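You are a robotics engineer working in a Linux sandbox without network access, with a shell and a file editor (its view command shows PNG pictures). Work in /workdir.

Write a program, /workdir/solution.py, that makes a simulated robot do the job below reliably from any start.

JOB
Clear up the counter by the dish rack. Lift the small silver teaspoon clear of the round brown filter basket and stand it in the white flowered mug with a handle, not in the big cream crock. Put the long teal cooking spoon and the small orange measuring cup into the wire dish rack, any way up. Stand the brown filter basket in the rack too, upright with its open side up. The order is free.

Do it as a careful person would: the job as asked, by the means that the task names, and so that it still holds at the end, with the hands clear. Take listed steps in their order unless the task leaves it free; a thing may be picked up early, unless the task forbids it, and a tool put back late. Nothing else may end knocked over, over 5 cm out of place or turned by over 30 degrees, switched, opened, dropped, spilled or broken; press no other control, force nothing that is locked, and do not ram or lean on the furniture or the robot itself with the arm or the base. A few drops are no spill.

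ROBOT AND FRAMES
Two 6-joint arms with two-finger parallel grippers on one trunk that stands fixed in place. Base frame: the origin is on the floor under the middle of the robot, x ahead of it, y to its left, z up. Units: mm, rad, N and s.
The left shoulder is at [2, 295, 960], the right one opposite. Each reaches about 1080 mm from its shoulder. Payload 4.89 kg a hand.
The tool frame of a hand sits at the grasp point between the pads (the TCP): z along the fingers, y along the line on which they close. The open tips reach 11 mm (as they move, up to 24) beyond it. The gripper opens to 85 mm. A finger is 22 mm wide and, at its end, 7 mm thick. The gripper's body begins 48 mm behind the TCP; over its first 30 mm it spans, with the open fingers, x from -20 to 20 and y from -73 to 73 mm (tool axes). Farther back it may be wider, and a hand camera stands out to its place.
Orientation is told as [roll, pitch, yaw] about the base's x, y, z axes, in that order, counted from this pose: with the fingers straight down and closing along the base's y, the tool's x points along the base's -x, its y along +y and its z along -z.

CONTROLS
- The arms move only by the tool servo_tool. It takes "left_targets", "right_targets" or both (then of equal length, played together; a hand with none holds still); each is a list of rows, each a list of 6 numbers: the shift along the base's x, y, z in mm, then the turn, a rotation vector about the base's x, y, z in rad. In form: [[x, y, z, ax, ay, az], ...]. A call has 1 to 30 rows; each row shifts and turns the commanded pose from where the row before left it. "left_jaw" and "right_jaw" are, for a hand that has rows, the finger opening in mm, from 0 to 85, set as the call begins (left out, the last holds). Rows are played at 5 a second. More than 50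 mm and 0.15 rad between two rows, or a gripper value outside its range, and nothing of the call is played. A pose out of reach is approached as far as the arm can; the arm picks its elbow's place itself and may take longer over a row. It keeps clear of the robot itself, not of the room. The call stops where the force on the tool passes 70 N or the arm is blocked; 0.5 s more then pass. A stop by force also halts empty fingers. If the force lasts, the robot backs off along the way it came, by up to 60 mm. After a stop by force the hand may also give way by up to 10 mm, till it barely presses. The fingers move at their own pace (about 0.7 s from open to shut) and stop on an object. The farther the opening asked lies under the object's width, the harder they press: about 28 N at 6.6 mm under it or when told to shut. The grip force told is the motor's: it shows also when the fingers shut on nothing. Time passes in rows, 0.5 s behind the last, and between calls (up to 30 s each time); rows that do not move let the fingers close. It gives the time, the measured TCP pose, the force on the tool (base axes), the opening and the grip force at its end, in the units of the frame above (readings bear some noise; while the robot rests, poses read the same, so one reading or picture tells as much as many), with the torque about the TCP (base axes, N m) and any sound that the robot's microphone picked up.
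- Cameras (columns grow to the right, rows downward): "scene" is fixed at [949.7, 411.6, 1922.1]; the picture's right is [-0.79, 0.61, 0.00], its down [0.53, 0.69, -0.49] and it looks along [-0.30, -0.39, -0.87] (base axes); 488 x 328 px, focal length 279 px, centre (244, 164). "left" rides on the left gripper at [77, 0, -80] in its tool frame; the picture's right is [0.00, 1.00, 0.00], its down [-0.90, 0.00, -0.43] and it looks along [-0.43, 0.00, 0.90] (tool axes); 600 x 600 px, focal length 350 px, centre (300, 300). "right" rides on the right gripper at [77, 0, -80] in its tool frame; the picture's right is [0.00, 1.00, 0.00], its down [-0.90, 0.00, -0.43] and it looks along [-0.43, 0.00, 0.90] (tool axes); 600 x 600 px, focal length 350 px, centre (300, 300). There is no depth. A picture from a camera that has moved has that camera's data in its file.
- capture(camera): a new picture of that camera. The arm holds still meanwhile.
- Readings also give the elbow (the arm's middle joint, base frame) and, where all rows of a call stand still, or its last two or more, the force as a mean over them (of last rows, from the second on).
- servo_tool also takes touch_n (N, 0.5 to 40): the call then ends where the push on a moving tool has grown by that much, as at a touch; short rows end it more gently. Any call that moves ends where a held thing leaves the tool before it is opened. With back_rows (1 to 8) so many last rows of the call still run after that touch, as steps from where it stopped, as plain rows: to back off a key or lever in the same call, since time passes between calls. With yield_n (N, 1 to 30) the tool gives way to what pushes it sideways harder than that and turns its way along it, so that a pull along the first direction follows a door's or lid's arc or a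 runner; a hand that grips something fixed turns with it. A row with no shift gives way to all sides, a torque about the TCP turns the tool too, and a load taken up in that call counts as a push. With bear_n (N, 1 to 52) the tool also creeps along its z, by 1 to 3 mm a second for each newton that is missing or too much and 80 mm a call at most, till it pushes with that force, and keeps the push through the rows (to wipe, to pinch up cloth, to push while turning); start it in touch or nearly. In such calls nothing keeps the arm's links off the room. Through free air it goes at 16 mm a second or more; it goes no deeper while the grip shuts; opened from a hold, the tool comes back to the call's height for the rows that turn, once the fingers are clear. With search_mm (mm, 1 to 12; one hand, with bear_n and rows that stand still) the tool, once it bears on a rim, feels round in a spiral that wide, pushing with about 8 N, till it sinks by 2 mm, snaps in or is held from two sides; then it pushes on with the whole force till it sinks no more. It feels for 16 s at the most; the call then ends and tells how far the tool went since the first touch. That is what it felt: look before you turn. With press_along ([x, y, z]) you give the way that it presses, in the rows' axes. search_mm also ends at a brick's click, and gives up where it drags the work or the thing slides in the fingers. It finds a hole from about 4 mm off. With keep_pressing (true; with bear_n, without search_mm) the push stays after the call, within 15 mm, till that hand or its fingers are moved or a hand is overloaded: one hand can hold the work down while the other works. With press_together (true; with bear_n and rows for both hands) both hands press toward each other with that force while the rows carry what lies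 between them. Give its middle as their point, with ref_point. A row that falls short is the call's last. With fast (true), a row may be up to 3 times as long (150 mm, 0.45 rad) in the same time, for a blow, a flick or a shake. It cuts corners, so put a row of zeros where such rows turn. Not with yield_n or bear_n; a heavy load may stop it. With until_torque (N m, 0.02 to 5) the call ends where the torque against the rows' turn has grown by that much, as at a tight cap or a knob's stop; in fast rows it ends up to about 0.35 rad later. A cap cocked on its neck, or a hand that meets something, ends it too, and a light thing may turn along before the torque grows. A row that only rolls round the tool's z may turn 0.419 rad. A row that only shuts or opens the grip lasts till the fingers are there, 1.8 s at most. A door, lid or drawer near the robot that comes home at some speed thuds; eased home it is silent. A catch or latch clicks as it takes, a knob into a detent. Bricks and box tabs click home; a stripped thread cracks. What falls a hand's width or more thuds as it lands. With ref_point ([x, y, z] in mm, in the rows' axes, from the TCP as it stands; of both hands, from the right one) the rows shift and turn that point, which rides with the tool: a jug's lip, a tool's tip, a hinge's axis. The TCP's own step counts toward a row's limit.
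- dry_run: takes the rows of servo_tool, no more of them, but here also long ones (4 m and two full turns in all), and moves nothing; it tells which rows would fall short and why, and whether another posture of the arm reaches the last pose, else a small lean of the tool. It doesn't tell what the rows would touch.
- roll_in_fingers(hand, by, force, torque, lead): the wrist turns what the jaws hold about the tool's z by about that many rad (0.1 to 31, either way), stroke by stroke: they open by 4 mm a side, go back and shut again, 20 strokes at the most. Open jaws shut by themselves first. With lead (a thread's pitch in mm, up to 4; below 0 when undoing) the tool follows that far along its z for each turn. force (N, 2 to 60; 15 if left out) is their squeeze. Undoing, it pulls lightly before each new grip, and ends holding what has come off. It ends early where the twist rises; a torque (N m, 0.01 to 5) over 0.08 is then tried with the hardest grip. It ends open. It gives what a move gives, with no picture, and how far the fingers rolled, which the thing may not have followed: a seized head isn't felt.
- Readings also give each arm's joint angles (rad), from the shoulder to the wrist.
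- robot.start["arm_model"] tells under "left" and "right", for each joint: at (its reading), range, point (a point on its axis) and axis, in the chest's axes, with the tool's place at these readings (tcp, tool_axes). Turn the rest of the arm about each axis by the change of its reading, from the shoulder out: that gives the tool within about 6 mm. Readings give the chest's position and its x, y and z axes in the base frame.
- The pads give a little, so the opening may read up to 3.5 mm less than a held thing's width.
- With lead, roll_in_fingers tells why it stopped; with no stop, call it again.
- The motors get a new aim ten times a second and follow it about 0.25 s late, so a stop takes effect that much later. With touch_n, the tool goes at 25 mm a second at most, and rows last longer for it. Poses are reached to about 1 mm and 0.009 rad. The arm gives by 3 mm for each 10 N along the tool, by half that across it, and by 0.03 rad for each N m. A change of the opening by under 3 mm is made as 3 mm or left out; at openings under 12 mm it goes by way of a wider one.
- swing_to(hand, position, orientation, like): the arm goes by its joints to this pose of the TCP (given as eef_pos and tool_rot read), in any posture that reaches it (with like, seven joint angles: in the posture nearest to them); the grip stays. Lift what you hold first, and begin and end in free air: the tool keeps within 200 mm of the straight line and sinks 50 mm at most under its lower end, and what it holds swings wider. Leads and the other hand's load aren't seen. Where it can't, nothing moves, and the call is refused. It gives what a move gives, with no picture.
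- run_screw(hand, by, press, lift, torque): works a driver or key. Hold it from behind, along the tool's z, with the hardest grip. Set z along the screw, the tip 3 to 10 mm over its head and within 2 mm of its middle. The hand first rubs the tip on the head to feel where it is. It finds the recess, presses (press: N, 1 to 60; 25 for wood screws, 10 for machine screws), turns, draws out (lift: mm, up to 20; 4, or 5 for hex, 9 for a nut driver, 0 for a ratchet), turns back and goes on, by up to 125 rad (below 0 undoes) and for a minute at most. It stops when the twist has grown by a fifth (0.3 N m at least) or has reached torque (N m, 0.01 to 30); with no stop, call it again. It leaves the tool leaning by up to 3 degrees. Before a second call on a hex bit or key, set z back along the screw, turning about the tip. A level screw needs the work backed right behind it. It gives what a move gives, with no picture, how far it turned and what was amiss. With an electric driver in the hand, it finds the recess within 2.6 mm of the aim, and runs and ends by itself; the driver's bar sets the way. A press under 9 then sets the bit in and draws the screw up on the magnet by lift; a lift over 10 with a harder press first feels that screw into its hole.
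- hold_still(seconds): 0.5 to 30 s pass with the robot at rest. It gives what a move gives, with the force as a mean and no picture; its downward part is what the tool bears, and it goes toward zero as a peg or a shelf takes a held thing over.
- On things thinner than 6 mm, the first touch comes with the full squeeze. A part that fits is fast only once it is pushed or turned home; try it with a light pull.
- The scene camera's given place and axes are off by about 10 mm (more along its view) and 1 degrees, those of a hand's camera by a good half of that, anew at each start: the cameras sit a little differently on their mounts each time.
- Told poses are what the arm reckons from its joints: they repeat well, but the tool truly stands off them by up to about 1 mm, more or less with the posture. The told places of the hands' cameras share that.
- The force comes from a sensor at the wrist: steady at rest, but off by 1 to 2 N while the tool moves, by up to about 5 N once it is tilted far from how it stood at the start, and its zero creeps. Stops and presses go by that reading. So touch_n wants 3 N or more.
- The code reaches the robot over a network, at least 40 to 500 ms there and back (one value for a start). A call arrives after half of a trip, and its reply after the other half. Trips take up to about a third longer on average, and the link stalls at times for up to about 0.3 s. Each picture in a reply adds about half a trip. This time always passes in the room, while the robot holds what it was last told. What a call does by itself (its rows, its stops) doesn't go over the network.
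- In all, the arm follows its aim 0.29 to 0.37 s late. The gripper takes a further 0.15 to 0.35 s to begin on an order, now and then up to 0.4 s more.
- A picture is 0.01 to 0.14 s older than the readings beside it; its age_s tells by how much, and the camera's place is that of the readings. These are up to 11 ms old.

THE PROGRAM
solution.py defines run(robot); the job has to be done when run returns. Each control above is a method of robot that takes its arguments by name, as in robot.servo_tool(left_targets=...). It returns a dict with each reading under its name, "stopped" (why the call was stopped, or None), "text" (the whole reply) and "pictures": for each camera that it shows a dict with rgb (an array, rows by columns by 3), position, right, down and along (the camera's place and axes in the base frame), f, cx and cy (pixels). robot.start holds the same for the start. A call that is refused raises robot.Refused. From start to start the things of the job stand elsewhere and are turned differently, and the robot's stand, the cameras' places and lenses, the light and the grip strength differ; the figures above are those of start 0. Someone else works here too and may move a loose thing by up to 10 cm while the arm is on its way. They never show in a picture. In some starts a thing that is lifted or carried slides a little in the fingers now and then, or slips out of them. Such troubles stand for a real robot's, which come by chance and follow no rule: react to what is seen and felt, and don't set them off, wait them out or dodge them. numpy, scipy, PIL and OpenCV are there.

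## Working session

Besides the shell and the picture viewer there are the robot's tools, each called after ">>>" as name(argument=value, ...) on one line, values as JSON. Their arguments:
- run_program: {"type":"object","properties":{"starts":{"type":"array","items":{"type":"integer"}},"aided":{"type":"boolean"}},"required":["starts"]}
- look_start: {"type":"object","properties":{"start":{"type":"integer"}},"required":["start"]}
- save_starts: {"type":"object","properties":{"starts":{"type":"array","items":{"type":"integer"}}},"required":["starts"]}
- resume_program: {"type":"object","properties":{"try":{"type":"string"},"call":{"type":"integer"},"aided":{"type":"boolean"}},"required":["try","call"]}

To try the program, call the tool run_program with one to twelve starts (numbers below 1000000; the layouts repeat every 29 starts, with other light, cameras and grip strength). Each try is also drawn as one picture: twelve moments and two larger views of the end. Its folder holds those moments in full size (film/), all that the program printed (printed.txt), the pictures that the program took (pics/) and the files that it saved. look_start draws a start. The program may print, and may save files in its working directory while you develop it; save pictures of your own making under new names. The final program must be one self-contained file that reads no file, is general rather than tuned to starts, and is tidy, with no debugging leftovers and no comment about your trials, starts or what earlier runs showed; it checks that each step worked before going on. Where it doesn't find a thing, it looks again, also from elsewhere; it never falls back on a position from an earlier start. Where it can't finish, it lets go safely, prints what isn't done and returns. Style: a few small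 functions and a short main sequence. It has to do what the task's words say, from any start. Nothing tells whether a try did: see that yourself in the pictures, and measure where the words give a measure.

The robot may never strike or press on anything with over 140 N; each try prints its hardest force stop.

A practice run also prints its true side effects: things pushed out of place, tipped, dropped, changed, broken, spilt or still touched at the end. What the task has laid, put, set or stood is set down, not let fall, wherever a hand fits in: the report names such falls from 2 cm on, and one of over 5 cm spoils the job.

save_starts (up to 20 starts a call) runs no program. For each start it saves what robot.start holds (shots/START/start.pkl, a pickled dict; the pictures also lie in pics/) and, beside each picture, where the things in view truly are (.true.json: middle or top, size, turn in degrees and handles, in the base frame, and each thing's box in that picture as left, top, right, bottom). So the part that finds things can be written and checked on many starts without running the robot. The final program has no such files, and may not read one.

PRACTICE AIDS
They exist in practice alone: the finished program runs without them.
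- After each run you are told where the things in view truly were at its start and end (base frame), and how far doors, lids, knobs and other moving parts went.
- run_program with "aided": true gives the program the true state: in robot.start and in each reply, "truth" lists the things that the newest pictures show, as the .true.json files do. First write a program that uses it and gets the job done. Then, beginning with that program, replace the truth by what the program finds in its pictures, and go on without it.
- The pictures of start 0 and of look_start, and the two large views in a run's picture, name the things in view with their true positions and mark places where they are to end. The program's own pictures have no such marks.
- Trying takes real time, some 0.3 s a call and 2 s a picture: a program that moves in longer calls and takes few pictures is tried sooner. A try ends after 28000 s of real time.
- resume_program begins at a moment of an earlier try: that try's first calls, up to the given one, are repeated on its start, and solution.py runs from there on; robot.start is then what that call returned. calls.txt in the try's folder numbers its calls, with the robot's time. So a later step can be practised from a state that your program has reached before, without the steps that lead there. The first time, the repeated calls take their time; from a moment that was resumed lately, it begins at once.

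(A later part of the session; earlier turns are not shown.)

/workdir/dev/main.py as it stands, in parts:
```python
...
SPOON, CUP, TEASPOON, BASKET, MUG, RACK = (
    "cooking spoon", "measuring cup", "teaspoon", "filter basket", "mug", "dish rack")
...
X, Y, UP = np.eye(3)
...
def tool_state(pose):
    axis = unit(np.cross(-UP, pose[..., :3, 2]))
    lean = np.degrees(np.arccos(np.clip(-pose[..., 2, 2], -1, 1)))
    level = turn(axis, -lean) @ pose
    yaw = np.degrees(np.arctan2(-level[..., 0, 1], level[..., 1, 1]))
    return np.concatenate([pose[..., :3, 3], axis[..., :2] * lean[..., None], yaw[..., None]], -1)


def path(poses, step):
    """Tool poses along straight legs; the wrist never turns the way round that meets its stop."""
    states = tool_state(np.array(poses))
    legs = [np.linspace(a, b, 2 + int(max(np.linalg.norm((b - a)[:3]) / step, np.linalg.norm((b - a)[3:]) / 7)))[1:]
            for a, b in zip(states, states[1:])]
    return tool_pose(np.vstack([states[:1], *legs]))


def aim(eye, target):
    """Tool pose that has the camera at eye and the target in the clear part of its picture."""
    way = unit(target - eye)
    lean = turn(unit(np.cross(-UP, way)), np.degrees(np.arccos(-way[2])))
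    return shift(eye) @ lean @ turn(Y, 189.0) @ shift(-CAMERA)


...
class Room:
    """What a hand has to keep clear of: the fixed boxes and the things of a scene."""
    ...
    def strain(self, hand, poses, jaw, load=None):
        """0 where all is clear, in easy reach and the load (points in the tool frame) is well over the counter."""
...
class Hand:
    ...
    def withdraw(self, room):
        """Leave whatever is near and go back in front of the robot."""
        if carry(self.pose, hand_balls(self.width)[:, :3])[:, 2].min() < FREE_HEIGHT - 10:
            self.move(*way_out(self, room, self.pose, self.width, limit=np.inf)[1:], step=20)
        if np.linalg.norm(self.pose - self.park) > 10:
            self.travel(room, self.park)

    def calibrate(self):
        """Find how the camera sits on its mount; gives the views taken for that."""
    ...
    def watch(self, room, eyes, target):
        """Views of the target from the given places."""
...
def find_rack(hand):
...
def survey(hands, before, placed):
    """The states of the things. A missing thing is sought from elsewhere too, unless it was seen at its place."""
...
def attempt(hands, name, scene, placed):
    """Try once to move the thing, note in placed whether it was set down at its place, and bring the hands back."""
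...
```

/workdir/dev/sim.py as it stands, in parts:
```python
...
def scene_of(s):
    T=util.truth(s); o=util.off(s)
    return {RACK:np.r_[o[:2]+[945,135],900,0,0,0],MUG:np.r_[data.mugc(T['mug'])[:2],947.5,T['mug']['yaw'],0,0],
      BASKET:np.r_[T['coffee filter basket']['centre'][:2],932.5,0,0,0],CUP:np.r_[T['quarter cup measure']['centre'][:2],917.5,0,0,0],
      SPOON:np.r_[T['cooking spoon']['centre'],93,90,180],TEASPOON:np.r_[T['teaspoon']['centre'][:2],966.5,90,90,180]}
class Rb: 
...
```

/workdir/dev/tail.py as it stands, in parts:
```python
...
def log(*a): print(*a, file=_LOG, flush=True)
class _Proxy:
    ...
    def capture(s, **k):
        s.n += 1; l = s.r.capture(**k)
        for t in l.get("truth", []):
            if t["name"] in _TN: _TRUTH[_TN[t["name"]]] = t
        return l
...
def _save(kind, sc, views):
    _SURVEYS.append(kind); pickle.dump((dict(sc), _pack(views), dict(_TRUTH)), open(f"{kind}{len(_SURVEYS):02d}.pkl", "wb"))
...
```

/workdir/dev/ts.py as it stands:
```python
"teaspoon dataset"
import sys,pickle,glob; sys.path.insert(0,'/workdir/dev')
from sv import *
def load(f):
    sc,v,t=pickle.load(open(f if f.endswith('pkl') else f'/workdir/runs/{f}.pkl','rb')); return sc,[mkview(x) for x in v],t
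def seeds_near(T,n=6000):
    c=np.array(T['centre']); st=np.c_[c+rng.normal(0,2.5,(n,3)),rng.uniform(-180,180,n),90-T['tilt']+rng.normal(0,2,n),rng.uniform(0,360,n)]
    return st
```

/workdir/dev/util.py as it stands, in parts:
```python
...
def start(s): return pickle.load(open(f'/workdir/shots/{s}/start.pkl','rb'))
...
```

```bash
cd /workdir && cat -n dev/main.py | sed -n 450,890p
```

```text
   450	        """0 where all is clear, in easy reach and the load (points in the tool frame) is well over the counter."""
   451	        balls, (arm, spare) = hand_balls(jaw), arm_posture(hand, poses)
   452	        centres = carry(poses, balls[:, :3])
   453	        above = centres[..., 2] - COUNTER + 18 * (balls[:, 3] < 5)  # the pads may go down till they touch
   454	        gaps = [((np.minimum(self.distance(centres), above) - balls[:, 3]) * balls[:, 4]).min(axis=-1),
   455	                self.distance(arm).min(axis=-1) - 45, arm[..., 2].min(axis=-1) - COUNTER - 75, spare]
   456	        if load is not None:  # it may start or end in touch with something, so it never rules a pose out
   457	            inward = carry(self.to_rack @ poses, load)[..., 0].mean(axis=-1) - COUNTER_EDGE
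   458	            gaps += [0.8 * self.distance(carry(poses, load)).min(axis=-1) + 0.1, np.maximum(0.2 * inward, 0.1)]
   459	        return IMPOSSIBLE * (np.clip(1 - np.array(gaps) / 16, 0, None) ** 2).max(axis=0)
   460	
   461	
   462	def load_of(name, grasps):
   463	    """Points of a held thing in the tool frame; a grasp is the tool's pose in the thing's frame."""
   464	    return carry(np.linalg.inv(grasps), some(MODELS[name].skin, 70))
   465	
   466	
   467	def grasps_of(grip, choices):
   468	    """Grasps from their spin about the thing's axis, pitch about the closing line and the camera's side."""
   469	    spin, pitch, side = choices.T
   470	    return (turn(UP, spin) @ shift(grip.place) @ turn(X, float(grip.twist)) @ turn(Y, 180 + pitch)
   471	            @ turn(UP, 180.0 * (side > 0)) @ shift(-grip.depth * UP))
   472	
   473	
   474	def goals(name, scene):
   475	    """Where the thing may go next, the best first."""
   476	    pose, rack = thing_pose(scene[name]), scene[RACK][:2]
   477	    tilt = min(MODELS[name].rests, key=lambda rest: abs(np.cos(np.radians(rest)) - pose[2, 2]))
   478	    spin, (x, y), aside = 180 * (pose[2, 0] > 0), pose[:2, 3] - rack, [*rack + [-200, -330], COUNTER]
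   479	    if name == TEASPOON:
   480	        yield Goal([*scene[MUG][:2], MUG_FLOOR, 0, 14, 0], [15, 15, 0, 180, 12, 180], final=True)
   481	        yield Goal([*aside, 135, tilt, spin], [50, 80, 0, 45, 0, 0])
   482	        return
   483	    if name == SPOON and x < -205 and abs(y) < 170:
   484	        # The rack's wall allows only a shallow grip here: first draw the handle out over the tray's rim.
   485	        heading = 90 * np.sign(pose[1, 2])
   486	        yield Goal([*rack + [-245, -220], COUNTER + 36, heading, tilt, spin], [3, 3, 0, 3, 0, 0], height=0)
   487	    yield Goal([*rack + [-45, 0], RACK_FLOOR, 0, 0 if name == BASKET else tilt, spin],
   488	               [125, 100, 0, 180, 22 * (name == SPOON), 0], rack + SPOTS[name], final=True)
   489	    if name == BASKET and tilt:
   490	        yield Goal([*aside, 0, 0, 0], [50, 80, 0, 180, 0, 0])
   491	        yield Goal([*aside, 180, tilt, 0], [50, 80, 0, 45, 0, 180])  # facing the robot, it can't roll off the counter
   492	
   493	
   494	def goal_range(goal):
   495	    return np.subtract(goal.middle, goal.leeway), np.add(goal.middle, goal.leeway)
   496	
   497	
   498	def goal_poses(name, states):
   499	    return shift(lowest(name, states)[:, None] * UP) @ thing_pose(states)
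   500	
   501	
   502	def stance_cost(hand, room, poses, jaw, load=None):
   503	    """Strain of standing at the poses and of rising from them, and a little for leaning and turning."""
   504	    state = tool_state(poses)
   505	    rising = sum(room.strain(hand, shift(step) @ poses, jaw) for step in ([0, 0, NEAR + 10], [-15, 0, 110]))
   506	    return (room.strain(hand, poses, jaw, load) + 0.3 * rising
   507	            + 0.15 * np.hypot(state[:, 3], state[:, 4]) + 0.4 * np.maximum(state[:, 4], 0) + (state[:, 5] / 60) ** 4)
   508	
   509	
   510	def hold_cost(name, poses, choices):
   511	    """How unsure the hold is: a lean keeps the pads high on a rod; a flat handle rolls unless met squarely."""
   512	    if name == TEASPOON:
   513	        return 0.15 * (90 - np.abs(choices[:, 0] % 180 - 90)) ** 2
   514	    lean = np.degrees(np.arccos(np.clip(-poses[:, 2, 2], -1, 1)))
   515	    return (lean + 0.7 * np.abs(np.abs(choices[:, 1]) - 90)) * (name == SPOON)
   516	
   517	
   518	def place_cost(move, room, grasps, states):
   519	    poses, load = goal_poses(move.name, states) @ grasps, load_of(move.name, grasps)
   520	    cost = stance_cost(move.hand, room, poses, move.grip.jaw, load)
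   521	    if move.goal.spot is not None:
   522	        cost += np.abs(carry(poses, load)[..., :2] - move.goal.spot).max(axis=1) @ [0.4, 0.6]
   523	        cost += 2.5 * np.abs(states[:, 4] - move.goal.middle[4])
   524	    return cost
   525	
   526	
   527	def cheapest(cost, low, high, seeds=None):
   528	    """The choice between low and high that costs least, and that cost."""
   529	    def score(choices):
   530	        return -cost(np.clip(choices, low, high))
   531	    seeds = best_few(score, rng.uniform(low, high, (3000, len(low))) if seeds is None else seeds, 40)
   532	    best = np.clip(climb(score, seeds, (high - low) / 100, 30, 0.7, brood=24)[0], low, high)
   533	    return best, cost(best[None])[0]
   534	
   535	
   536	def plan_grasp(move, scene):
   537	    """The grasp with which the thing can best be both taken and set down, and its cost."""
   538	    def pick_cost(choices):
   539	        poses = thing_pose(scene[name]) @ grasps_of(grip, choices)
   540	        coming = sum(full.strain(hand, poses @ shift(-back * UP), grip.jaw) for back in (0, 25))
   541	        return stance_cost(hand, rest, poses, grip.jaw) + 0.6 * coming + hold_cost(name, poses, choices)
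   542	
   543	    def cost(choices):
   544	        return pick_cost(choices[:, :3]) + place_cost(move, rest, grasps_of(grip, choices[:, :3]), choices[:, 3:])
   545	    hand, name, grip, goal = move
   546	    full, rest = Room(scene), Room(scene, name, goal.height)
   547	    low, high = (np.r_[360 * side, 150 * side, side, end] for side, end in zip((-1, 1), goal_range(goal)))
   548	    seeds = rng.uniform(low, high, (6000, 9))
   549	    seeds[:, :3] = rng.choice(best_few(lambda choices: -pick_cost(choices), seeds[:, :3], 400), len(seeds))
   550	    if goal.spot is not None:
   551	        seeds[::2, 3:5] = goal.spot + rng.normal(0, 15, (len(seeds) // 2, 2))
   552	    best, total = cheapest(cost, low, high, seeds)
   553	    grasp = grasps_of(grip, best[None, :3])[0]
   554	    start, end = thing_pose(scene[name]) @ grasp, goal_poses(name, best[None, 3:])[0] @ grasp
   555	    try:
   556	        way_out(hand, full, start, grip.jaw)
   557	        for pose in start, end:
   558	            way_out(hand, rest, pose, grip.jaw, load_of(name, grasp))
   559	    except Trouble:
   560	        total = np.inf
   561	    return grasp, total
   562	
   563	
   564	def plan_move(hands, name, scene):
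   565	    """The move to the first goal that isn't too hard, by the nearer hand if that is easy; and its grasp."""
   566	    on_left, plans = scene[name][1] > scene[RACK][1] - (300 if name == SPOON else 170), []
   567	    for goal in goals(name, scene):
   568	        for grip, hand in itertools.product(GRIPS[name], hands if on_left else hands[::-1]):
   569	            move = Move(hand, name, grip, goal)
   570	            plans.append((move, *plan_grasp(move, scene)))
   571	            if plans[-1][2] < (70 if goal.spot is None else 115):
   572	                break
   573	        move, grasp, cost = min(plans, key=lambda plan: plan[2])
   574	        if cost < 140:
   575	            break
   576	    if cost > 2 * IMPOSSIBLE:
   577	        raise Trouble("no hand can get at it")
   578	    return move, grasp
   579	
   580	
   581	def plan_place(move, room, grasp):
   582	    """The tool pose at which the held thing rests at its goal."""
   583	    best, cost = cheapest(lambda states: place_cost(move, room, grasp, states), *goal_range(move.goal))
   584	    if cost > 2 * IMPOSSIBLE:
   585	        raise Trouble("there is no room to set it down")
   586	    return goal_poses(move.name, best[None])[0] @ grasp
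   587	
   588	
   589	def easiest(hand, room, routes, jaw, load, limit=IMPOSSIBLE):
   590	    """The route with the least strain; its first pose, where the hand may be in touch, doesn't count."""
   591	    strains = [room.strain(hand, path(route, 12)[1:], jaw, load) for route in routes]
   592	    best = np.argmin([strain.max() + 0.05 * np.sum(strain + 3) for strain in strains])
   593	    if strains[best].max() > limit:
   594	        raise Trouble("there is no free way")
   595	    return routes[best]
   596	
   597	
   598	def way_out(hand, room, pose, jaw, load=None, limit=IMPOSSIBLE):
   599	    """Poses from a tight place into free air: straight up (if empty, or back along the tool), then aslant."""
   600	    if load is None:
   601	        bottom = carry(pose, hand_balls(jaw)[:, :3])[:, 2].min()
   602	    else:  # it may swing down in the fingers
   603	        bottom = pose[2, 3] - np.linalg.norm(load, axis=1).max() + 10
   604	    rise, outward = max(room.height - bottom, NEAR), unit(np.cross(pose[:3, 3] - hand.base, UP))
   605	    legs = [min(straight, rise) * UP for straight in (NEAR, 75, 105, 150)] + [-NEAR * pose[:3, 2]] * (load is None)
   606	    tops = [tool_pose(tool_state(pose) + [-back, 0, rise, *lean * outward[:2], 0])
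   607	            for back, lean in ((0, 0), (20, 0), (55, 0), (110, 0), (0, 18), (40, 25))]
   608	    routes = [[pose, shift(NEAR * unit(leg)) @ pose, shift(leg) @ pose, top] for leg in legs for top in tops]
   609	    return easiest(hand, room, routes, jaw, load, limit)
   610	
   611	
   612	# ---------------------------------------------------------------- acting
   613	
   614	class Hand:
   615	    def __init__(self, robot, side):
   616	        self.robot, self.side, self.sign = robot, side, 1 if side == "left" else -1
   617	        self.reading = robot.start
   618	        self.base = np.add(robot.start["chest position"], [60, 420 * self.sign, 0])
   619	        self.park = tool_pose(np.array([480, 310 * self.sign, 1230, 0, -10, 0.0]))
   620	        self.mount = np.zeros(6)
   621	        self.load = None  # points of the held thing in the tool frame
   622	        self.trail = []   # poses passed since it was taken
   623	
   624	    @property
   625	    def pose(self):
   626	        pose = shift(self.reading[f"{self.side}_eef_pos"])
   627	        pose[:3, :3] = Rotation.from_euler("xyz", self.reading[f"{self.side}_tool_rot"]).as_matrix()
   628	        return pose @ turn(Y, 180.0)
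   629	
   630	    @property
   631	    def width(self):
   632	        return self.reading[f"{self.side}_width"]
   633	
   634	    def look(self):
   635	        return self.robot.capture(camera=self.side)["pictures"][self.side]
   636	
   637	    def grip(self, jaw):
   638	        self.reading = self.robot.servo_tool(**{f"{self.side}_targets": [[0] * 6], f"{self.side}_jaw": jaw})
   639	
   640	    def move(self, *goals, step=35, **options):
   641	        """Go through the poses, or as far as a touch if touch_n is given; gives the mm left to the last."""
   642	        poses = path([self.pose, *goals], step)
   643	        turns = Rotation.from_matrix(poses[:, :3, :3])
   644	        rows = np.c_[np.diff(poses[:, :3, 3], axis=0), (turns[1:] * turns[:-1].inv()).as_rotvec()]
   645	        for first in range(0, len(rows), 30):
   646	            self.reading = self.robot.servo_tool(**{f"{self.side}_targets": rows[first:first + 30].tolist()}, **options)
   647	            stop = self.reading["stopped"]
   648	            if self.load is not None and ("left the tool" in (stop or "") or self.width < 0.5):
   649	                self.load = None
   650	                raise Trouble("it slipped out of the fingers")
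   651	            if stop:
   652	                break
   653	        self.trail += list(poses[:np.linalg.norm(poses - self.pose, axis=(1, 2)).argmin()])
   654	        if stop and "touch_n" not in options:
   655	            raise Trouble(stop)
   656	        return np.linalg.norm((self.pose - goals[-1])[:3, 3])
   657	
   658	    def travel(self, room, goal):
   659	        """Go to a pose in free air, by a detour if need be; gives the mm left to it."""
   660	        detours = [shift([-back, 0, up]) for back in (0, 60, 140) for up in (0, 50)]
   661	        routes = [[self.pose, detour @ self.pose, detour @ goal, goal] for detour in detours]
   662	        return self.move(*easiest(self, room, routes, self.width, self.load)[1:])
   663	
   664	    def enter(self, room, route):
   665	        """Go in by a way out, up to its last stretch; gives whether the way was free."""
   666	        return self.travel(room, route[-1]) < 10 and self.move(route[2], route[1], step=8, touch_n=7) < 6
   667	
   668	    def feel(self, goal, beyond=0):
   669	        """Go straight to a pose or so far beyond it, but stop at a touch; gives the mm left to the pose."""
   670	        way = unit((goal - self.pose)[:3, 3])
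   671	        return self.move(shift(beyond * way) @ goal, step=2, touch_n=4) - beyond
   672	
   673	    def let_go(self, jaw):
   674	        self.load = None
   675	        self.grip(jaw)
   676	
   677	    def withdraw(self, room):
   678	        """Leave whatever is near and go back in front of the robot."""
   679	        if carry(self.pose, hand_balls(self.width)[:, :3])[:, 2].min() < FREE_HEIGHT - 10:
   680	            self.move(*way_out(self, room, self.pose, self.width, limit=np.inf)[1:], step=20)
   681	        if np.linalg.norm(self.pose - self.park) > 10:
   682	            self.travel(room, self.park)
   683	
   684	    def calibrate(self):
   685	        """Find how the camera sits on its mount; gives the views taken for that."""
   686	        pictures = [self.robot.start["pictures"][self.side]]
   687	        stands = np.array([[540, 0, 1250, 0, 18, 0], [540, -70, 1210, 22, -4, 60], [540, 70, 1210, -22, -4, -60],
   688	                           [500, 60, 1290, -6, -17, 0], [590, -60, 1220, 5, -22, 0], [620, 0, 1180, 0, -8, 0]], float)
   689	        for extra in range(3):
   690	            for stand in stands + rng.uniform(-10, 10, stands.shape) * extra:
   691	                self.move(tool_pose(stand + [0, 250 * self.sign, 0, 0, 0, 0]), step=45)
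   692	                pictures.append(self.look())
   693	            self.mount, agreeing = fit_mount(pictures)
   694	            if agreeing > 300:
   695	                self.move(self.park)
   696	                return [View(picture, self.mount) for picture in pictures]
   697	        raise Trouble(f"the {self.side} camera could not be calibrated")
   698	
   699	    def watch(self, room, eyes, target):
   700	        """Views of the target from the given places."""
   701	        views = []
   702	        for eye in eyes:
   703	            self.travel(room, aim(eye, target))
   704	            views.append(View(self.look(), self.mount))
   705	        return views
   706	
   707	
   708	def find_rack(hand):
   709	    for _ in range(3):
   710	        views = hand.calibrate()
   711	        count = 20000
   712	        states = np.c_[rng.uniform([800, -50], [1100, 320], (count, 2)), np.full(count, COUNTER),
   713	                       rng.normal(0, 4, count), np.zeros((count, 2))]
   714	        state, score = fit(RACK, states, views)
   715	        if score > MODELS[RACK].seen:
   716	            return state
   717	    raise Trouble("the dish rack was not found")
   718	
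   719	
   720	def survey(hands, before, placed):
   721	    """The states of the things. A missing thing is sought from elsewhere too, unless it was seen at its place."""
   722	    settled = {name: before[name] for name in placed if in_place(name, before)}
   723	    scene, views = {RACK: before[RACK]}, []
   724	    for stray in (0, 35):
   725	        for hand in hands:
   726	            eyes, target = (np.add(points, scene[RACK][:3]) for points in SURVEY[hand.side])
   727	            views += hand.watch(Room(scene), eyes + stray * rng.uniform([-2, -1, -1], [0, 1, 0], eyes.shape), target)
   728	            hand.withdraw(Room(scene))
   729	        scene[RACK], _ = fit(RACK, scene[RACK] + rng.normal(0, 15, (3000, 6)) * [1, 1, 0, 0.1, 0, 0], views)
   730	        for name in (MUG, BASKET, CUP, SPOON, TEASPOON):
   731	            if name not in scene and (state := find(name, scene, views, name in placed)) is not None:
   732	                scene[name] = state
   733	        if len({**settled, **scene}) == len(MODELS):
   734	            break
   735	    return {**settled, **scene}
   736	
   737	
   738	def look_closely(hand, name, state):
   739	    """Check that the thing is still there, if the camera sees its place; gives its offset along the closing line."""
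   740	    close, pose = View(hand.look(), hand.mount), thing_pose(state[None])
   741	    if close.sample(None, 1.0, close.pixels(carry(pose, MODELS[name].skin)))[..., -1].mean() < 0.33:
   742	        return np.zeros(3)
   743	    if fit(name, state[None], [close])[1] < MODELS[name].seen:
   744	        raise Trouble("it is no longer where it was")
   745	    aside = np.linspace(-8, 8, 33)
   746	    offsets = aside[:, None] * hand.pose[:3, 1]
   747	    return offsets[np.argmax(match(name, shift(offsets) @ pose, [close], blur=2.0) * (1 - np.abs(aside) / 50))]
   748	
   749	
   750	def pick_up(move, scene, grasp):
   751	    """Take the thing and lift it into free air; gives the grasp that the hand really has."""
   752	    hand, name, grip, goal = move
   753	    route = way_out(hand, Room(scene), thing_pose(scene[name]) @ grasp, grip.jaw)
   754	    lift = way_out(hand, Room(scene, name, goal.height), route[0], grip.widths[1], load_of(name, grasp))
   755	    hand.grip(grip.jaw)
   756	    if not hand.enter(Room(scene), route):
   757	        raise Trouble("something is in the way")
   758	    nudge = shift(look_closely(hand, name, scene[name]) + UP)
   759	    short = hand.feel(nudge @ route[0])
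   760	    if short < 18:
   761	        hand.move(shift(-min(short, 2) * UP) @ hand.pose)  # bear lightly on what the thing lies on
   762	        hand.grip(0)
   763	    if not grip.widths[0] < hand.width < grip.widths[1]:
   764	        hand.let_go(grip.jaw)
   765	        hand.move(*route[1:], step=20)
   766	        raise Trouble("the fingers did not get hold of it")
   767	    grasp = np.linalg.inv(nudge @ thing_pose(scene[name])) @ hand.pose
   768	    hand.load, hand.trail = load_of(name, grasp), [hand.pose]
   769	    hand.move(*lift[1:], step=15)
   770	    return grasp
   771	
   772	
   773	def check_hold(move, other, scene, grasp):
   774	    """With the other hand's camera, see how a spoon now sits in the fingers, and where its mug stands."""
   775	    name, tool, pinch = move.name, move.hand.pose, shift(move.grip.depth * UP)
   776	    target = np.r_[(tool[:2, 3] + move.goal.middle[:2]) / 2, FREE_HEIGHT]
   777	    eyes = target + np.array([[-290, 260, 150], [-210, 400, 200]]) * [1, other.sign, 1]
   778	    views = other.watch(Room(scene, without=name), eyes, target)
   779	    if name == TEASPOON:
   780	        mug = find(MUG, scene, views)
   781	        if mug is None:
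   782	            raise Trouble("the mug is no longer where it was")
   783	        if np.linalg.norm((mug - scene[MUG])[:2]) > 8:
   784	            scene[MUG] = mug
   785	    swings = rng.normal(0, rng.choice([12, 60], 30000))
   786	    grasps = grasp @ pinch @ shift(rng.normal(0, [3, 0, 3], (len(swings), 3))) @ turn(Y, swings) @ np.linalg.inv(pinch)
   787	    scores = in_parts(lambda part: match(name, tool @ np.linalg.inv(part), views), grasps) * (1 - np.abs(swings) / 300)
   788	    return grasps[scores.argmax()] if scores.max() > 0.7 * MODELS[name].seen else grasp
   789	
   790	
   791	def set_down(move, room, grasp):
   792	    """Lower the held thing until it rests at its goal and let go, unless it meets something too early."""
   793	    hand, jaw, place = move.hand, move.grip.jaw, plan_place(move, room, grasp)
   794	    route = way_out(hand, room, place, jaw, hand.load)
   795	    rests = hand.enter(room, route) and hand.feel(place, beyond=40) < 25
   796	    if rests:
   797	        hand.let_go(jaw)
   798	    hand.move(*[pose for pose in route[1:-1] if pose[2, 3] > hand.pose[2, 3]], route[-1], step=20)
   799	    return rests
   800	
   801	
   802	def put_back(hand, jaw):
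   803	    """Carry the held thing back the way it came, and let go where it rests."""
   804	    hand.move(*hand.trail[:0:-1], shift(10 * UP) @ hand.trail[0], step=6, touch_n=12)
   805	    hand.feel(shift((COUNTER - hand.pose[2, 3]) * UP) @ hand.pose)
   806	    hand.let_go(jaw)
   807	
   808	
   809	def put_away(hands, name, scene):
   810	    """Move one thing, or put it back if that fails on the way; gives whether it is now at its place."""
   811	    move, grasp = plan_move(hands, name, scene)
   812	    hand, room = move.hand, Room(scene, name, move.goal.height)
   813	    try:
   814	        grasp = pick_up(move, scene, grasp)
   815	        for _ in range(3):
   816	            if name in (SPOON, TEASPOON) and move.goal.final:
   817	                hand.travel(room, way_out(hand, room, plan_place(move, room, grasp), move.grip.jaw, hand.load)[-1])
   818	                grasp = check_hold(move, hands[hand is hands[0]], scene, grasp)
   819	                hand.load, room = load_of(name, grasp), Room(scene, name)
   820	                move = move._replace(goal=next(goal for goal in goals(name, scene) if goal.final))
   821	            if set_down(move, room, grasp):
   822	                return move.goal.final
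   823	        raise Trouble("something is in the way")
   824	    finally:
   825	        if hand.load is not None:
   826	            put_back(hand, move.grip.jaw)
   827	
   828	
   829	def hindrance(name, scene):
   830	    """Why the thing can't be put away now, if it can't."""
   831	    missing = [needed for needed in (name, MUG)[:1 + (name == TEASPOON)] if needed not in scene]
   832	    if missing:
   833	        return f"the {missing[0]} was not found"
   834	    if name == BASKET and TEASPOON in scene:
   835	        offset = (scene[TEASPOON] - scene[BASKET])[:3]
   836	        if np.hypot(*offset[:2]) < 50 and offset[2] > -20:
   837	            return "the teaspoon is still on it"
   838	    return None
   839	
   840	
   841	def in_place(name, scene):
   842	    if name not in scene or (name == TEASPOON and MUG not in scene):
   843	        return False
   844	    pose = thing_pose(scene[name])
   845	    points = carry(pose, MODELS[name].skin)
   846	    if name == TEASPOON:
   847	        tip = points[points[:, 2].argmin()]
   848	        return np.linalg.norm((tip - scene[MUG][:3])[:2]) < 40 and tip[2] < MUG_FLOOR + 25 and abs(pose[2, 2]) > 0.6
   849	    x, y, z = carry(np.linalg.inv(thing_pose(scene[RACK])), points).T
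   850	    inside = np.abs(x).max() < 205 and np.abs(y).max() < 150 and z.min() < 30 and z.mean() < 70
   851	    return inside and (name != BASKET or pose[2, 2] > 0.96)
   852	
   853	
   854	def attempt(hands, name, scene, placed):
   855	    """Try once to move the thing, note in placed whether it was set down at its place, and bring the hands back."""
   856	    placed.discard(name)
   857	    try:
   858	        if put_away(hands, name, scene):
   859	            placed.add(name)
   860	    except Trouble as trouble:
   861	        print(f"{name}: {trouble}")
   862	    for hand in hands:
   863	        hand.withdraw(Room(scene, without=name))
   864	
   865	
   866	def run(robot):
   867	    hands = [Hand(robot, "left"), Hand(robot, "right")]
   868	    todo, placed, tries = list(JOB), set(), dict.fromkeys(JOB, 0)
   869	    try:
   870	        scene = {RACK: find_rack(hands[0])}
   871	        hands[1].calibrate()
   872	        while True:
   873	            scene = survey(hands, scene, placed)
   874	            todo = [name for name in JOB if name not in placed or not in_place(name, scene)]
   875	            choices = [name for name in todo if tries[name] < TRIES]
   876	            if not choices:
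   877	                break
   878	            name = min(choices, key=lambda name: (bool(hindrance(name, scene)), tries[name] // 4))
   879	            if reason := hindrance(name, scene):
   880	                tries[name] += 4
   881	                print(f"{name}: {reason}")
   882	            else:
   883	                tries[name] += 1
   884	                attempt(hands, name, scene, placed)
   885	    except (Trouble, robot.Refused) as trouble:
   886	        print(f"stopped: {trouble}")
   887	    print("not done: " + ", ".join(todo) if todo else "done")
```

```bash
cd /workdir && ls runs | tail -30; cat dev/plain.py; cat dev/build.sh; ls dev; cat dev/sim.py | head -60
```

```text
026_start212
026_start213
026_start214
026_start215
027_start216
027_start217
027_start218
027_start219
027_start220
027_start221
027_start222
027_start223
028_start218
029_start218
030_start224
030_start225
030_start226
030_start227
030_start228
030_start229
030_start230
030_start231
031_start232
031_start233
031_start234
031_start235
031_start236
031_start237
031_start238
031_start239
"views of the last surveys of a run without logs"
import sys,glob,json,pickle,os; sys.path.insert(0,'/workdir/dev')
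from ts import *
def pic(f):
    j=json.load(open(f[:-3]+'json')); j={k:(np.array(v) if isinstance(v,list) else v) for k,v in j.items()}
    j['rgb']=cv2.imread(f)[...,::-1].copy(); return j
def views_of(run):
    fs=sorted(glob.glob(f'/workdir/runs/{run}/pics/*_left.png')+glob.glob(f'/workdir/runs/{run}/pics/*_right.png'))
    c=f'/workdir/runs/{run}/mounts.pk'
    if not os.path.exists(c): pickle.dump({h:fit_mount([pic(f) for f in fs if h in f][:7])[0] for h in ('left','right')},open(c,'wb'))
    M=pickle.load(open(c,'rb'))
    return [(os.path.basename(f),f,M['left' if 'left' in f else 'right']) for f in fs]
def mk(t): return View(pic(t[1]),t[2])
#!/bin/bash
cd /workdir; cat dev/main.py dev/tail.py "$@" > solution.py
ba.pkl
ba.py
ba2.pkl
brief.sh
build.sh
cal2.py
data.py
ed.py
ev.py
exp1.py
fing.py
geo.py
head.py
hs.py
hs2.py
inject.py
last.py
lg.sh
main.py
main_v1.py
main_v2.py
main_v3.py
main_v4.py
main_v5.py
main_v6.py
main_v7.py
main_v8.py
main_v9.py
meas.py
mem.py
mont.py
moved.py
nudge.py
nudge2.py
nudge3.py
plain.py
proto.py
resume.py
shake.py
shorts.py
sim.py
sv.py
tail.py
ts.py
ts2.py
ts3.py
ts4.py
tvis.py
util.py
vis.py
why.py
"kinematic dry test of the planner over layouts"
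import sys,time,os; sys.path.insert(0,'/workdir/dev')
import util, data, main
from main import *
np.set_printoptions(precision=0,suppress=True,linewidth=220)
def scene_of(s):
    T=util.truth(s); o=util.off(s)
    return {RACK:np.r_[o[:2]+[945,135],900,0,0,0],MUG:np.r_[data.mugc(T['mug'])[:2],947.5,T['mug']['yaw'],0,0],
      BASKET:np.r_[T['coffee filter basket']['centre'][:2],932.5,0,0,0],CUP:np.r_[T['quarter cup measure']['centre'][:2],917.5,0,0,0],
      SPOON:np.r_[T['cooking spoon']['centre'],93,90,180],TEASPOON:np.r_[T['teaspoon']['centre'][:2],966.5,90,90,180]}
class Rb: 
    def __init__(s,n): s.start=util.start(n)
def worst(h,room,route,jaw,load=None): return room.strain(h,path(route,12)[1:],jaw,load).max()
def step(H,n,sc,o):
    t=time.time(); m,g=plan_move(H,n,sc); h=m.hand; j=m.grip.jaw; P=thing_pose(sc[n])@g; full,rest=Room(sc),Room(sc,n,m.goal.height); G=plan_place(m,rest,g); L=load_of(n,g)
    print('  ',n[:8],h.side[0],'FINAL' if m.goal.final else 'aside',j,tool_state(P)-o,tool_state(G)-o,np.array([full.strain(h,P,j),rest.strain(h,G,j,L)]),end=' ')
    r1=way_out(h,full,P,j); r2=way_out(h,rest,P,m.grip.widths[1],L); r3=way_out(h,rest,G,j,L)
    print(np.array([worst(h,full,r1,j),worst(h,rest,r2,m.grip.widths[1],L),worst(h,rest,r3,j,L),min(worst(h,rest,[r2[-1],d@r2[-1],d@r3[-1],r3[-1]],j,L) for d in [shift([-b,0,u]) for b in (0,60,140) for u in (0,50)])]),round(time.time()-t))
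    Q=G@np.linalg.inv(g); sc[n]=np.r_[Q[:3,3],Rotation.from_matrix(Q[:3,:3]).as_euler('ZYZ',degrees=True)]
    if n==SPOON and not m.goal.final: sc[n][2]=916
    return m.goal.final
if __name__=='__main__':
  for s in map(int,sys.argv[1:]):
    sc=scene_of(s); rb=Rb(s); H=[Hand(rb,'left'),Hand(rb,'right')]; o=np.r_[util.off(s),0,0,0]
    print(s,o[:2])
    for n in [n for n in JOB if n[:2] in os.environ.get('N','co me te fi')]:
        try:
            for k in range(3):
                if step(H,n,sc,o): break
        except Trouble as e: print('TROUBLE',n,e)
```

```bash
cd /workdir && ls shots | head -50 | tr '\n' ' '; echo; ls shots/0 shots/0/pics; python3 -c "
import json,glob
d=json.load(open(glob.glob('shots/0/pics/*scene*.true.json')[0]))
print(json.dumps(d)[:2500])"; ls runs/*start237; tail -5 runs/*start237/calls.txt; cat runs/*start237/printed.txt
```

```text
0 1 10 11 12 13 14 15 16 17 18 19 2 20 21 22 23 24 25 26 27 28 29 3 30 31 32 33 34 35 36 37 38 39 4 5 6 7 8 9 
shots/0:
pics
start.pkl

shots/0/pics:
000_left.json
000_left.png
000_left.true.json
000_right.json
000_right.png
000_right.true.json
000_scene.json
000_scene.png
000_scene.true.json
{"time_s": 0.0, "things": [{"name": "teaspoon", "centre": [860.0, -141.0, 969.0], "size": [28.0, 135.0, 8.0], "yaw": 180.0, "tilt": 0, "foot_top_z": [965.0, 973.0], "box": [162, 162, 182, 188]}, {"name": "mug", "centre": [795.0, -367.0, 948.0], "size": [117.0, 78.0, 95.0], "yaw": 134.0, "tilt": 0, "foot_top_z": [900.0, 995.0], "handles": [[759.0, -330.0, 954.0]], "box": [143, 117, 173, 144]}, {"name": "cooking spoon", "centre": [695.0, 97.0, 911.0], "size": [64.0, 236.0, 14.0], "yaw": -177.0, "tilt": 0, "foot_top_z": [904.0, 918.0], "box": [222, 179, 265, 225]}, {"name": "dish rack", "top": [905.0, 135.0, 911.0], "size":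 [280.0, 240.0], "yaw": 180.0}, {"name": "coffee filter basket", "centre": [860.0, -140.0, 933.0], "size": [96.0, 94.0, 65.0], "yaw": 180.0, "tilt": 0, "foot_top_z": [900.0, 965.0], "box": [160, 165, 186, 192]}, {"name": "quarter cup measure", "centre": [659.0, -188.0, 918.0], "size": [54.0, 53.0, 35.0], "yaw": 90.0, "tilt": 1, "foot_top_z": [900.0, 936.0], "box": [203, 140, 216, 154]}]}
calls.txt
film
film.png
mounts.pk
pics
printed.txt
solution.py
274 850.6 s servo_tool
275 850.8 s capture
276 852.7 s servo_tool
277 852.9 s capture
278 855.6 s servo_tool
teaspoon: the teaspoon was not found
teaspoon: the teaspoon was not found
not done: teaspoon
```

```bash
cd /workdir && cat > /tmp/m.py <<'E'
import sys; sys.path.insert(0,'/workdir/dev')
from sim import *
for s in range(29):
    sc=scene_of(s); print(s, sc[RACK][:2], sc[MUG][:2]-sc[RACK][:2], round(sc[MUG][3]))
E
python3 /tmp/m.py; cat dev/tail.py; cat dev/resume.py; cat dev/ts.py
```

```text
0 [945. 135.] [-136. -516.] 134
1 [895. 135.] [-183. -529.] 46
2 [945. 185.] [-182. -482.] 157
3 [945. 135.] [-182. -475.] 50
4 [945.  85.] [-182. -527.] 160
5 [945. 185.] [-107. -485.] 156
6 [945. 185.] [-171. -496.] -111
7 [945. 135.] [-177. -563.] 171
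8 [895. 135.] [-116. -447.] -54
9 [995.  85.] [ -99. -518.] 107
10 [945. 135.] [-197. -586.] 22
11 [995. 135.] [-209. -550.] -156
12 [945. 135.] [-155. -475.] -109
13 [945.  85.] [-128. -572.] 109
14 [945. 185.] [-201. -578.] -172
15 [945. 185.] [-148. -467.] 40
16 [895.  85.] [-268. -499.] -26
17 [945.  85.] [-235. -555.] 128
18 [895. 135.] [-140. -548.] -31
19 [995. 135.] [-159. -510.] 139
20 [945. 185.] [-236. -526.] 18
21 [945.  85.] [-178. -461.] 2
22 [895. 135.] [-252. -581.] 87
23 [945. 185.] [-170. -537.] 53
24 [895. 135.] [-233. -535.] 140
25 [945. 185.] [-269. -480.] 68
26 [895. 135.] [-285. -522.] -77
27 [895. 135.] [-110. -568.] -23
28 [895. 135.] [-243. -538.] -168


# ================= development wrapper (not part of the final program)
import time, pickle, traceback
np.set_printoptions(precision=1, suppress=True, linewidth=200)
_LOG = open("log.txt", "w")
_TRUTH = {}
_TN = {"cooking spoon": SPOON, "quarter cup measure": CUP, "teaspoon": TEASPOON, "coffee filter basket": BASKET, "mug": MUG}
def log(*a): print(*a, file=_LOG, flush=True)
class _Proxy:
    def __init__(s, r): s.r = r; s.start = r.start; s.Refused = r.Refused; s.n = 0; s.hook = None
    def capture(s, **k):
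        s.n += 1; l = s.r.capture(**k)
        for t in l.get("truth", []):
            if t["name"] in _TN: _TRUTH[_TN[t["name"]]] = t
        return l
    def servo_tool(s, **k):
        s.n += 1
        l = s.r.servo_tool(**k); h = "left" if "left_targets" in k else "right"
        p = shift(l[h + "_eef_pos"]); p[:3, :3] = Rotation.from_euler("xyz", l[h + "_tool_rot"]).as_matrix()
        log(" ", s.n, h[0], len(k[h + "_targets"]), {a: b for a, b in k.items() if "targets" not in a} or "", l["clock"], tool_state(p @ turn(Y, 180.0)),
            "F", l[h + "_contact_force"], "w", l[h + "_width"], l[h + "_gripper_force"], (l["stopped"] or "")[:70], *[x for x in l["text"].split("\n") if "heard" in x])
        if s.hook: l = s.hook(s, h, k, l) or l
        return l
def _wrap(name, show):
    f = globals()[name]
    def g(*a, **k):
        t = time.process_time()
        try: r = f(*a, **k)
        except Trouble as e:
            log(name, "TROUBLE", e); raise
        log(name, show(r, *a, **k), "t", round(time.process_time() - t, 1)); return r
    globals()[name] = g
_SURVEYS = []
def _pack(views): return [(v.eye, v.axes, v.focal, v.centre, cv2.imencode(".png", v.rgb)[1].tobytes()) for v in views]
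def _save(kind, sc, views):
    _SURVEYS.append(kind); pickle.dump((dict(sc), _pack(views), dict(_TRUTH)), open(f"{kind}{len(_SURVEYS):02d}.pkl", "wb"))
def _true(n):
    t = _TRUTH.get(n); return f" true {t['centre']} yaw {t.get('yaw')} tilt {t.get('tilt')}" if t else ""
def _show_survey(r, *a):
    sc, views = r, _VIEWS[-6:]; _save("survey", sc, views)
    out = f"#{len(_SURVEYS)} {len(views)} views" + "".join(f"\n     {n} {q} {_match(n, thing_pose(q[None]), views)[0]:.2f}{_true(n)}" for n, q in sc.items())
    _TRUTH.clear(); return out
_VIEWS = []
_init = View.__init__
def _new(s, p, m):
    _init(s, p, m); _VIEWS.append(s); del _VIEWS[:-6]
View.__init__ = _new
def _keep(name, kind, count, scene):
    f = globals()[name]
    def g(*a):
        try: return f(*a)
        finally: _save(kind, scene(*a), _VIEWS[-count:]); log("saved", kind, len(_SURVEYS))
    globals()[name] = g
_keep("look_closely", "close", 1, lambda h, n, st: {n: st})
_keep("check_hold", "overmug", 2, lambda m, o, sc, g: {**sc, "hand": m.hand.pose, "grasp": g, "name": m.name, "grip": tuple(m.grip)})
_wrap("survey", _show_survey)
_wrap("fit_mount", lambda r, *a: r)
_wrap("find_rack", lambda r, *a: r)
_wrap("plan_grasp", lambda r, m, sc: (m.hand.side, m.name, m.goal.final, m.grip.jaw, np.round(r[1]), tool_state(thing_pose(sc[m.name]) @ r[0])))
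_wrap("plan_place", lambda r, *a: tool_state(r))
_wrap("look_closely", lambda r, h, n, *a: (r, _true(n)))
_wrap("pick_up", lambda r, m, sc, g: (r - g)[:3, 3])
_wrap("check_hold", lambda r, h, o, sc, g: ("swing", np.degrees(Rotation.from_matrix((np.linalg.inv(g) @ r)[:3, :3]).as_rotvec()[1]).round(), _true(h.name), np.linalg.inv(r)[:3, 3], np.linalg.inv(g)[:3, 3], carry(np.linalg.inv(h.hand.pose), np.array([_TRUTH.get(h.name, {}).get("centre", [0, 0, 0])]))[0]))
_wrap("set_down", lambda r, *a, **k: r)
_wrap("put_back", lambda r, *a, **k: "")
_match = match
def match(name, poses, views, blur=1.0, count=120):
    r = _match(name, poses, views, blur, count)
    if len(poses) == 1 and blur == 1.0: log("       m", name, len(views), poses[0, :3, 3], poses[0, :3, 2].round(2).tolist(), round(float(r[0]), 2))
    return r
_run = run
_HOOK = None
def run(robot):
    p = _Proxy(robot); p.hook = _HOOK; _run(p)

def run(robot):
    global JOB
    JOB = ONLY
    p = _Proxy(robot)
    p.start = {**robot.start, "pictures": {s: robot.capture(camera=s)["pictures"][s] for s in ("left", "right")}}
    _run(p)
"teaspoon dataset"
import sys,pickle,glob; sys.path.insert(0,'/workdir/dev')
from sv import *
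def load(f):
    sc,v,t=pickle.load(open(f if f.endswith('pkl') else f'/workdir/runs/{f}.pkl','rb')); return sc,[mkview(x) for x in v],t
def seeds_near(T,n=6000):
    c=np.array(T['centre']); st=np.c_[c+rng.normal(0,2.5,(n,3)),rng.uniform(-180,180,n),90-T['tilt']+rng.normal(0,2,n),rng.uniform(0,360,n)]
    return st
```

```bash
cd /workdir && cat > /tmp/m.py <<'E'
import sys; sys.path.insert(0,'/workdir/dev')
from sim import *
EY=[[-75,160,130],[-140,100,130],[-170,0,130],[-140,-100,130],[-75,-160,130],[-100,110,190],[-100,-110,190],[-90,0,210]]
for s in range(29):
    sc=scene_of(s); h=Hand(Rb(s),'right'); room=Room(sc); t=sc[MUG][:3]+50*UP
    P=np.array([aim(t+e,t) for e in EY])
    print(s, sc[MUG][:2]-sc[RACK][:2], room.strain(h,P,85), room.strain(h,P,26))
print(tool_state(P))
E
python3 /tmp/m.py
```

```text
0 [-136. -516.] [17.  0.  0.  0. 17.  0.  0.  0.] [17.  0.  0.  0. 17.  0.  0.  0.]
1 [-183. -529.] [ 0.  0.  0.  0. 10.  0.  0.  0.] [0. 0. 0. 0. 0. 0. 0. 0.]
2 [-182. -482.] [0. 0. 0. 0. 0. 0. 0. 0.] [0. 0. 0. 0. 0. 0. 0. 0.]
3 [-182. -475.] [0. 0. 0. 0. 0. 0. 0. 0.] [0. 0. 0. 0. 0. 0. 0. 0.]
4 [-182. -527.] [0. 0. 0. 0. 0. 0. 0. 0.] [0. 0. 0. 0. 0. 0. 0. 0.]
5 [-107. -485.] [504.   0.   0.   0. 504.  25.  25. 154.] [504.   0.   0.   0. 504.  25.  25. 154.]
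6 [-171. -496.] [0. 0. 0. 0. 0. 0. 0. 0.] [0. 0. 0. 0. 0. 0. 0. 0.]
7 [-177. -563.] [  0.   0.   0.   0. 269.   0.   0.   0.] [0. 0. 0. 0. 0. 0. 0. 0.]
8 [-116. -447.] [277.   0.   0.   0. 277.   0.   0.  44.] [277.   0.   0.   0. 277.   0.   0.  44.]
9 [ -99. -518.] [689.   0.   0.   0. 689.  98.  98. 300.] [689.   0.   0.   0. 689.  98.  98. 300.]
10 [-197. -586.] [  0.   0.   0.   0. 269.   0.   0.   0.] [0. 0. 0. 0. 0. 0. 0. 0.]
11 [-209. -550.] [  0.   0.   0.   0. 269.   0.   0.   0.] [0. 0. 0. 0. 0. 0. 0. 0.]
12 [-155. -475.] [0. 0. 0. 0. 0. 0. 0. 0.] [0. 0. 0. 0. 0. 0. 0. 0.]
13 [-128. -572.] [ 93.   0.   0.   0. 269.   0.   0.   0.] [93.  0.  0.  0. 93.  0.  0.  0.]
14 [-201. -578.] [  0.   0.   0.   0. 269.   0.   0.   0.] [0. 0. 0. 0. 0. 0. 0. 0.]
15 [-148. -467.] [0. 0. 0. 0. 0. 0. 0. 0.] [0. 0. 0. 0. 0. 0. 0. 0.]
16 [-268. -499.] [0. 0. 0. 0. 0. 0. 0. 0.] [0. 0. 0. 0. 0. 0. 0. 0.]
17 [-235. -555.] [  0.   0.   0.   0. 269.   0.   0.   0.] [0. 0. 0. 0. 0. 0. 0. 0.]
18 [-140. -548.] [  4.   0.   0.   0. 269.   0.   0.   0.] [4. 0. 0. 0. 4. 0. 0. 0.]
19 [-159. -510.] [0. 0. 0. 0. 0. 0. 0. 0.] [0. 0. 0. 0. 0. 0. 0. 0.]
20 [-236. -526.] [0. 0. 0. 0. 0. 0. 0. 0.] [0. 0. 0. 0. 0. 0. 0. 0.]
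21 [-178. -461.] [0. 0. 0. 0. 0. 0. 0. 0.] [0. 0. 0. 0. 0. 0. 0. 0.]
22 [-252. -581.] [  0.   0.   0.   0. 269.   0.   0.   0.] [0. 0. 0. 0. 0. 0. 0. 0.]
23 [-170. -537.] [  0.   0.   0.   0. 114.   0.   0.   0.] [0. 0. 0. 0. 0. 0. 0. 0.]
24 [-233. -535.] [ 0.  0.  0.  0. 47.  0.  0.  0.] [0. 0. 0. 0. 0. 0. 0. 0.]
25 [-269. -480.] [0. 0. 0. 0. 0. 0. 0. 0.] [0. 0. 0. 0. 0. 0. 0. 0.]
26 [-285. -522.] [0. 0. 0. 0. 0. 0. 0. 0.] [0. 0. 0. 0. 0. 0. 0. 0.]
27 [-110. -568.] [429.   0.   0.   0. 429.  11.  11. 114.] [429.   0.   0.   0. 429.  11.  11. 114.]
28 [-243. -538.] [  0.   0.   0.   0. 175.   0.   0.   0.] [0. 0. 0. 0. 0. 0. 0. 0.]
[[ 667. -299. 1095.  -49.  -13.   -4.]
 [ 618. -333. 1114.  -31.  -34.   -3.]
 [ 593. -403. 1123.    0.  -44.   -0.]
 [ 618. -473. 1114.   31.  -34.    3.]
 [ 667. -506. 1095.   49.  -13.    4.]
 [ 647. -328. 1142.  -28.  -16.   -2.]
 [ 647. -478. 1142.   28.  -16.    2.]
 [ 656. -403. 1149.    0.  -14.   -0.]]
```

```bash
cd /workdir && cat > dev/mugviews.py <<'E'

EY=np.array([[-135,150,110],[-140,100,130],[-170,0,130],[-140,-100,130],[-135,-140,130],[-125,0,210]])
def mug_views(hand, scene, kind):
    t=scene[MUG][:3]+50*UP; views=[]; idx=[]
    for i,e in enumerate(EY):
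        try: views+=hand.watch(Room(scene),[t+e],t); idx.append(i)
        except Trouble as x: log("eye",i,x)
    _save(kind,{**scene,"idx":idx},views); hand.withdraw(Room(scene))
def run(robot):
    p=_Proxy(robot)
    p.start={**robot.start,"pictures":{s:robot.capture(camera=s)["pictures"][s] for s in ("left","right")}}
    hands=[Hand(p,"left"),Hand(p,"right")]
    scene={RACK:find_rack(hands[0])}; hands[1].calibrate()
    scene=survey(hands,scene,set())
    if robot.start["clock"]>10:
        mug_views(hands[1],scene,"pos"); return
    mug_views(hands[1],scene,"neg")
    placed=set()
    for _ in range(4):
        attempt(hands,TEASPOON,scene,placed)
        scene=survey(hands,scene,placed)
        if placed: break
    mug_views(hands[1],scene,"pos")
E
dev/build.sh dev/mugviews.py; for s in 234 237 238; do tail -1 runs/031_start$s/calls.txt; done
```

```text
301 883.8 s servo_tool
278 855.6 s servo_tool
286 900.9 s servo_tool
```

>>> resume_program(try="031_start237", call=278, aided=true)

```text
start 237: the program ran to its end; ended at 1011 s after 69 calls; force stops 0; side effects: none; picture: runs/032_start237/film.png
truly, at the start (base frame, mm): teaspoon middle [860.0, -92.0, 969.0], turned 180.0 degrees; mug middle [820.0, -292.0, 948.0], turned 156.0 degrees; cooking spoon middle [695.0, 147.0, 911.0], turned -177.0 degrees; dish rack top [905.0, 185.0, 911.0], turned 180.0 degrees; coffee filter basket middle [860.0, -90.0, 933.0], turned 180.0 degrees; quarter cup measure middle [696.0, -287.0, 918.0], turned -127.0 degrees
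truly, at the end (base frame, mm): teaspoon middle [853.0, -296.0, 968.0], turned 164.0 degrees; mug middle [820.0, -292.0, 948.0], turned 156.0 degrees; cooking spoon middle [895.0, 262.0, 919.0], turned -89.0 degrees; dish rack top [905.0, 185.0, 911.0], turned 180.0 degrees; coffee filter basket middle [831.0, 127.0, 945.0], turned 142.0 degrees; quarter cup measure middle [910.0, 175.0, 930.0], turned -69.0 degrees; peppercorns jar middle [665.0, -570.0, 943.0], turned -150.0 degrees
truly, parts that move: glass cupboard left door turns from 0 (shut) to 95 (open) degrees: 0 at the start, 0 to 0 on the way, 0 at the end; towel drawer slides from 0 (shut) to 402 (open) mm: -0 at the start, -0 to -0 on the way, -0 at the end
```

>>> resume_program(try="031_start234", call=301, aided=true)

```text
start 234: the program ran to its end; ended at 991 s after 55 calls; force stops 0; side effects: none; picture: runs/033_start234/film.png
truly, at the start (base frame, mm): teaspoon middle [860.0, -92.0, 969.0], turned 180.0 degrees; mug middle [745.0, -289.0, 948.0], turned 157.0 degrees; cooking spoon middle [695.0, 147.0, 911.0], turned -177.0 degrees; dish rack top [905.0, 185.0, 911.0], turned 180.0 degrees; coffee filter basket middle [860.0, -90.0, 933.0], turned 180.0 degrees; quarter cup measure middle [721.0, -119.0, 918.0], turned 39.0 degrees
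truly, at the end (base frame, mm): teaspoon middle [774.0, -294.0, 963.0], turned 105.0 degrees; mug middle [745.0, -289.0, 948.0], turned 157.0 degrees; cooking spoon middle [892.0, 249.0, 919.0], turned -82.0 degrees; dish rack top [905.0, 185.0, 911.0], turned 180.0 degrees; coffee filter basket middle [832.0, 127.0, 945.0], turned 163.0 degrees; quarter cup measure middle [905.0, 173.0, 930.0], turned 94.0 degrees; peppercorns jar middle [665.0, -570.0, 943.0], turned -150.0 degrees
truly, parts that move: glass cupboard left door turns from 0 (shut) to 95 (open) degrees: 0 at the start, 0 to 0 on the way, 0 at the end; towel drawer slides from 0 (shut) to 402 (open) mm: -0 at the start, -0 to -0 on the way, -0 at the end
```

>>> resume_program(try="031_start238", call=286, aided=true)

```text
start 238: the program ran to its end; ended at 1068 s after 69 calls; force stops 0; side effects: none; picture: runs/034_start238/film.png
truly, at the start (base frame, mm): teaspoon middle [860.0, -92.0, 969.0], turned 180.0 degrees; mug middle [767.0, -329.0, 948.0], turned -111.0 degrees; cooking spoon middle [695.0, 147.0, 911.0], turned -177.0 degrees; dish rack top [905.0, 185.0, 911.0], turned 180.0 degrees; coffee filter basket middle [860.0, -90.0, 933.0], turned 180.0 degrees; quarter cup measure middle [762.0, -127.0, 918.0], turned 28.0 degrees
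truly, at the end (base frame, mm): teaspoon middle [792.0, -313.0, 969.0], turned 158.0 degrees; mug middle [767.0, -329.0, 948.0], turned -111.0 degrees; cooking spoon middle [895.0, 253.0, 919.0], turned -83.0 degrees; dish rack top [905.0, 185.0, 911.0], turned 180.0 degrees; coffee filter basket middle [829.0, 126.0, 945.0], turned 160.0 degrees; quarter cup measure middle [907.0, 176.0, 930.0], turned 34.0 degrees; peppercorns jar middle [665.0, -570.0, 943.0], turned -150.0 degrees
truly, parts that move: glass cupboard left door turns from 0 (shut) to 95 (open) degrees: 0 at the start, 0 to 0 on the way, 0 at the end; towel drawer slides from 0 (shut) to 402 (open) mm: -0 at the start, -0 to -0 on the way, -0 at the end
```

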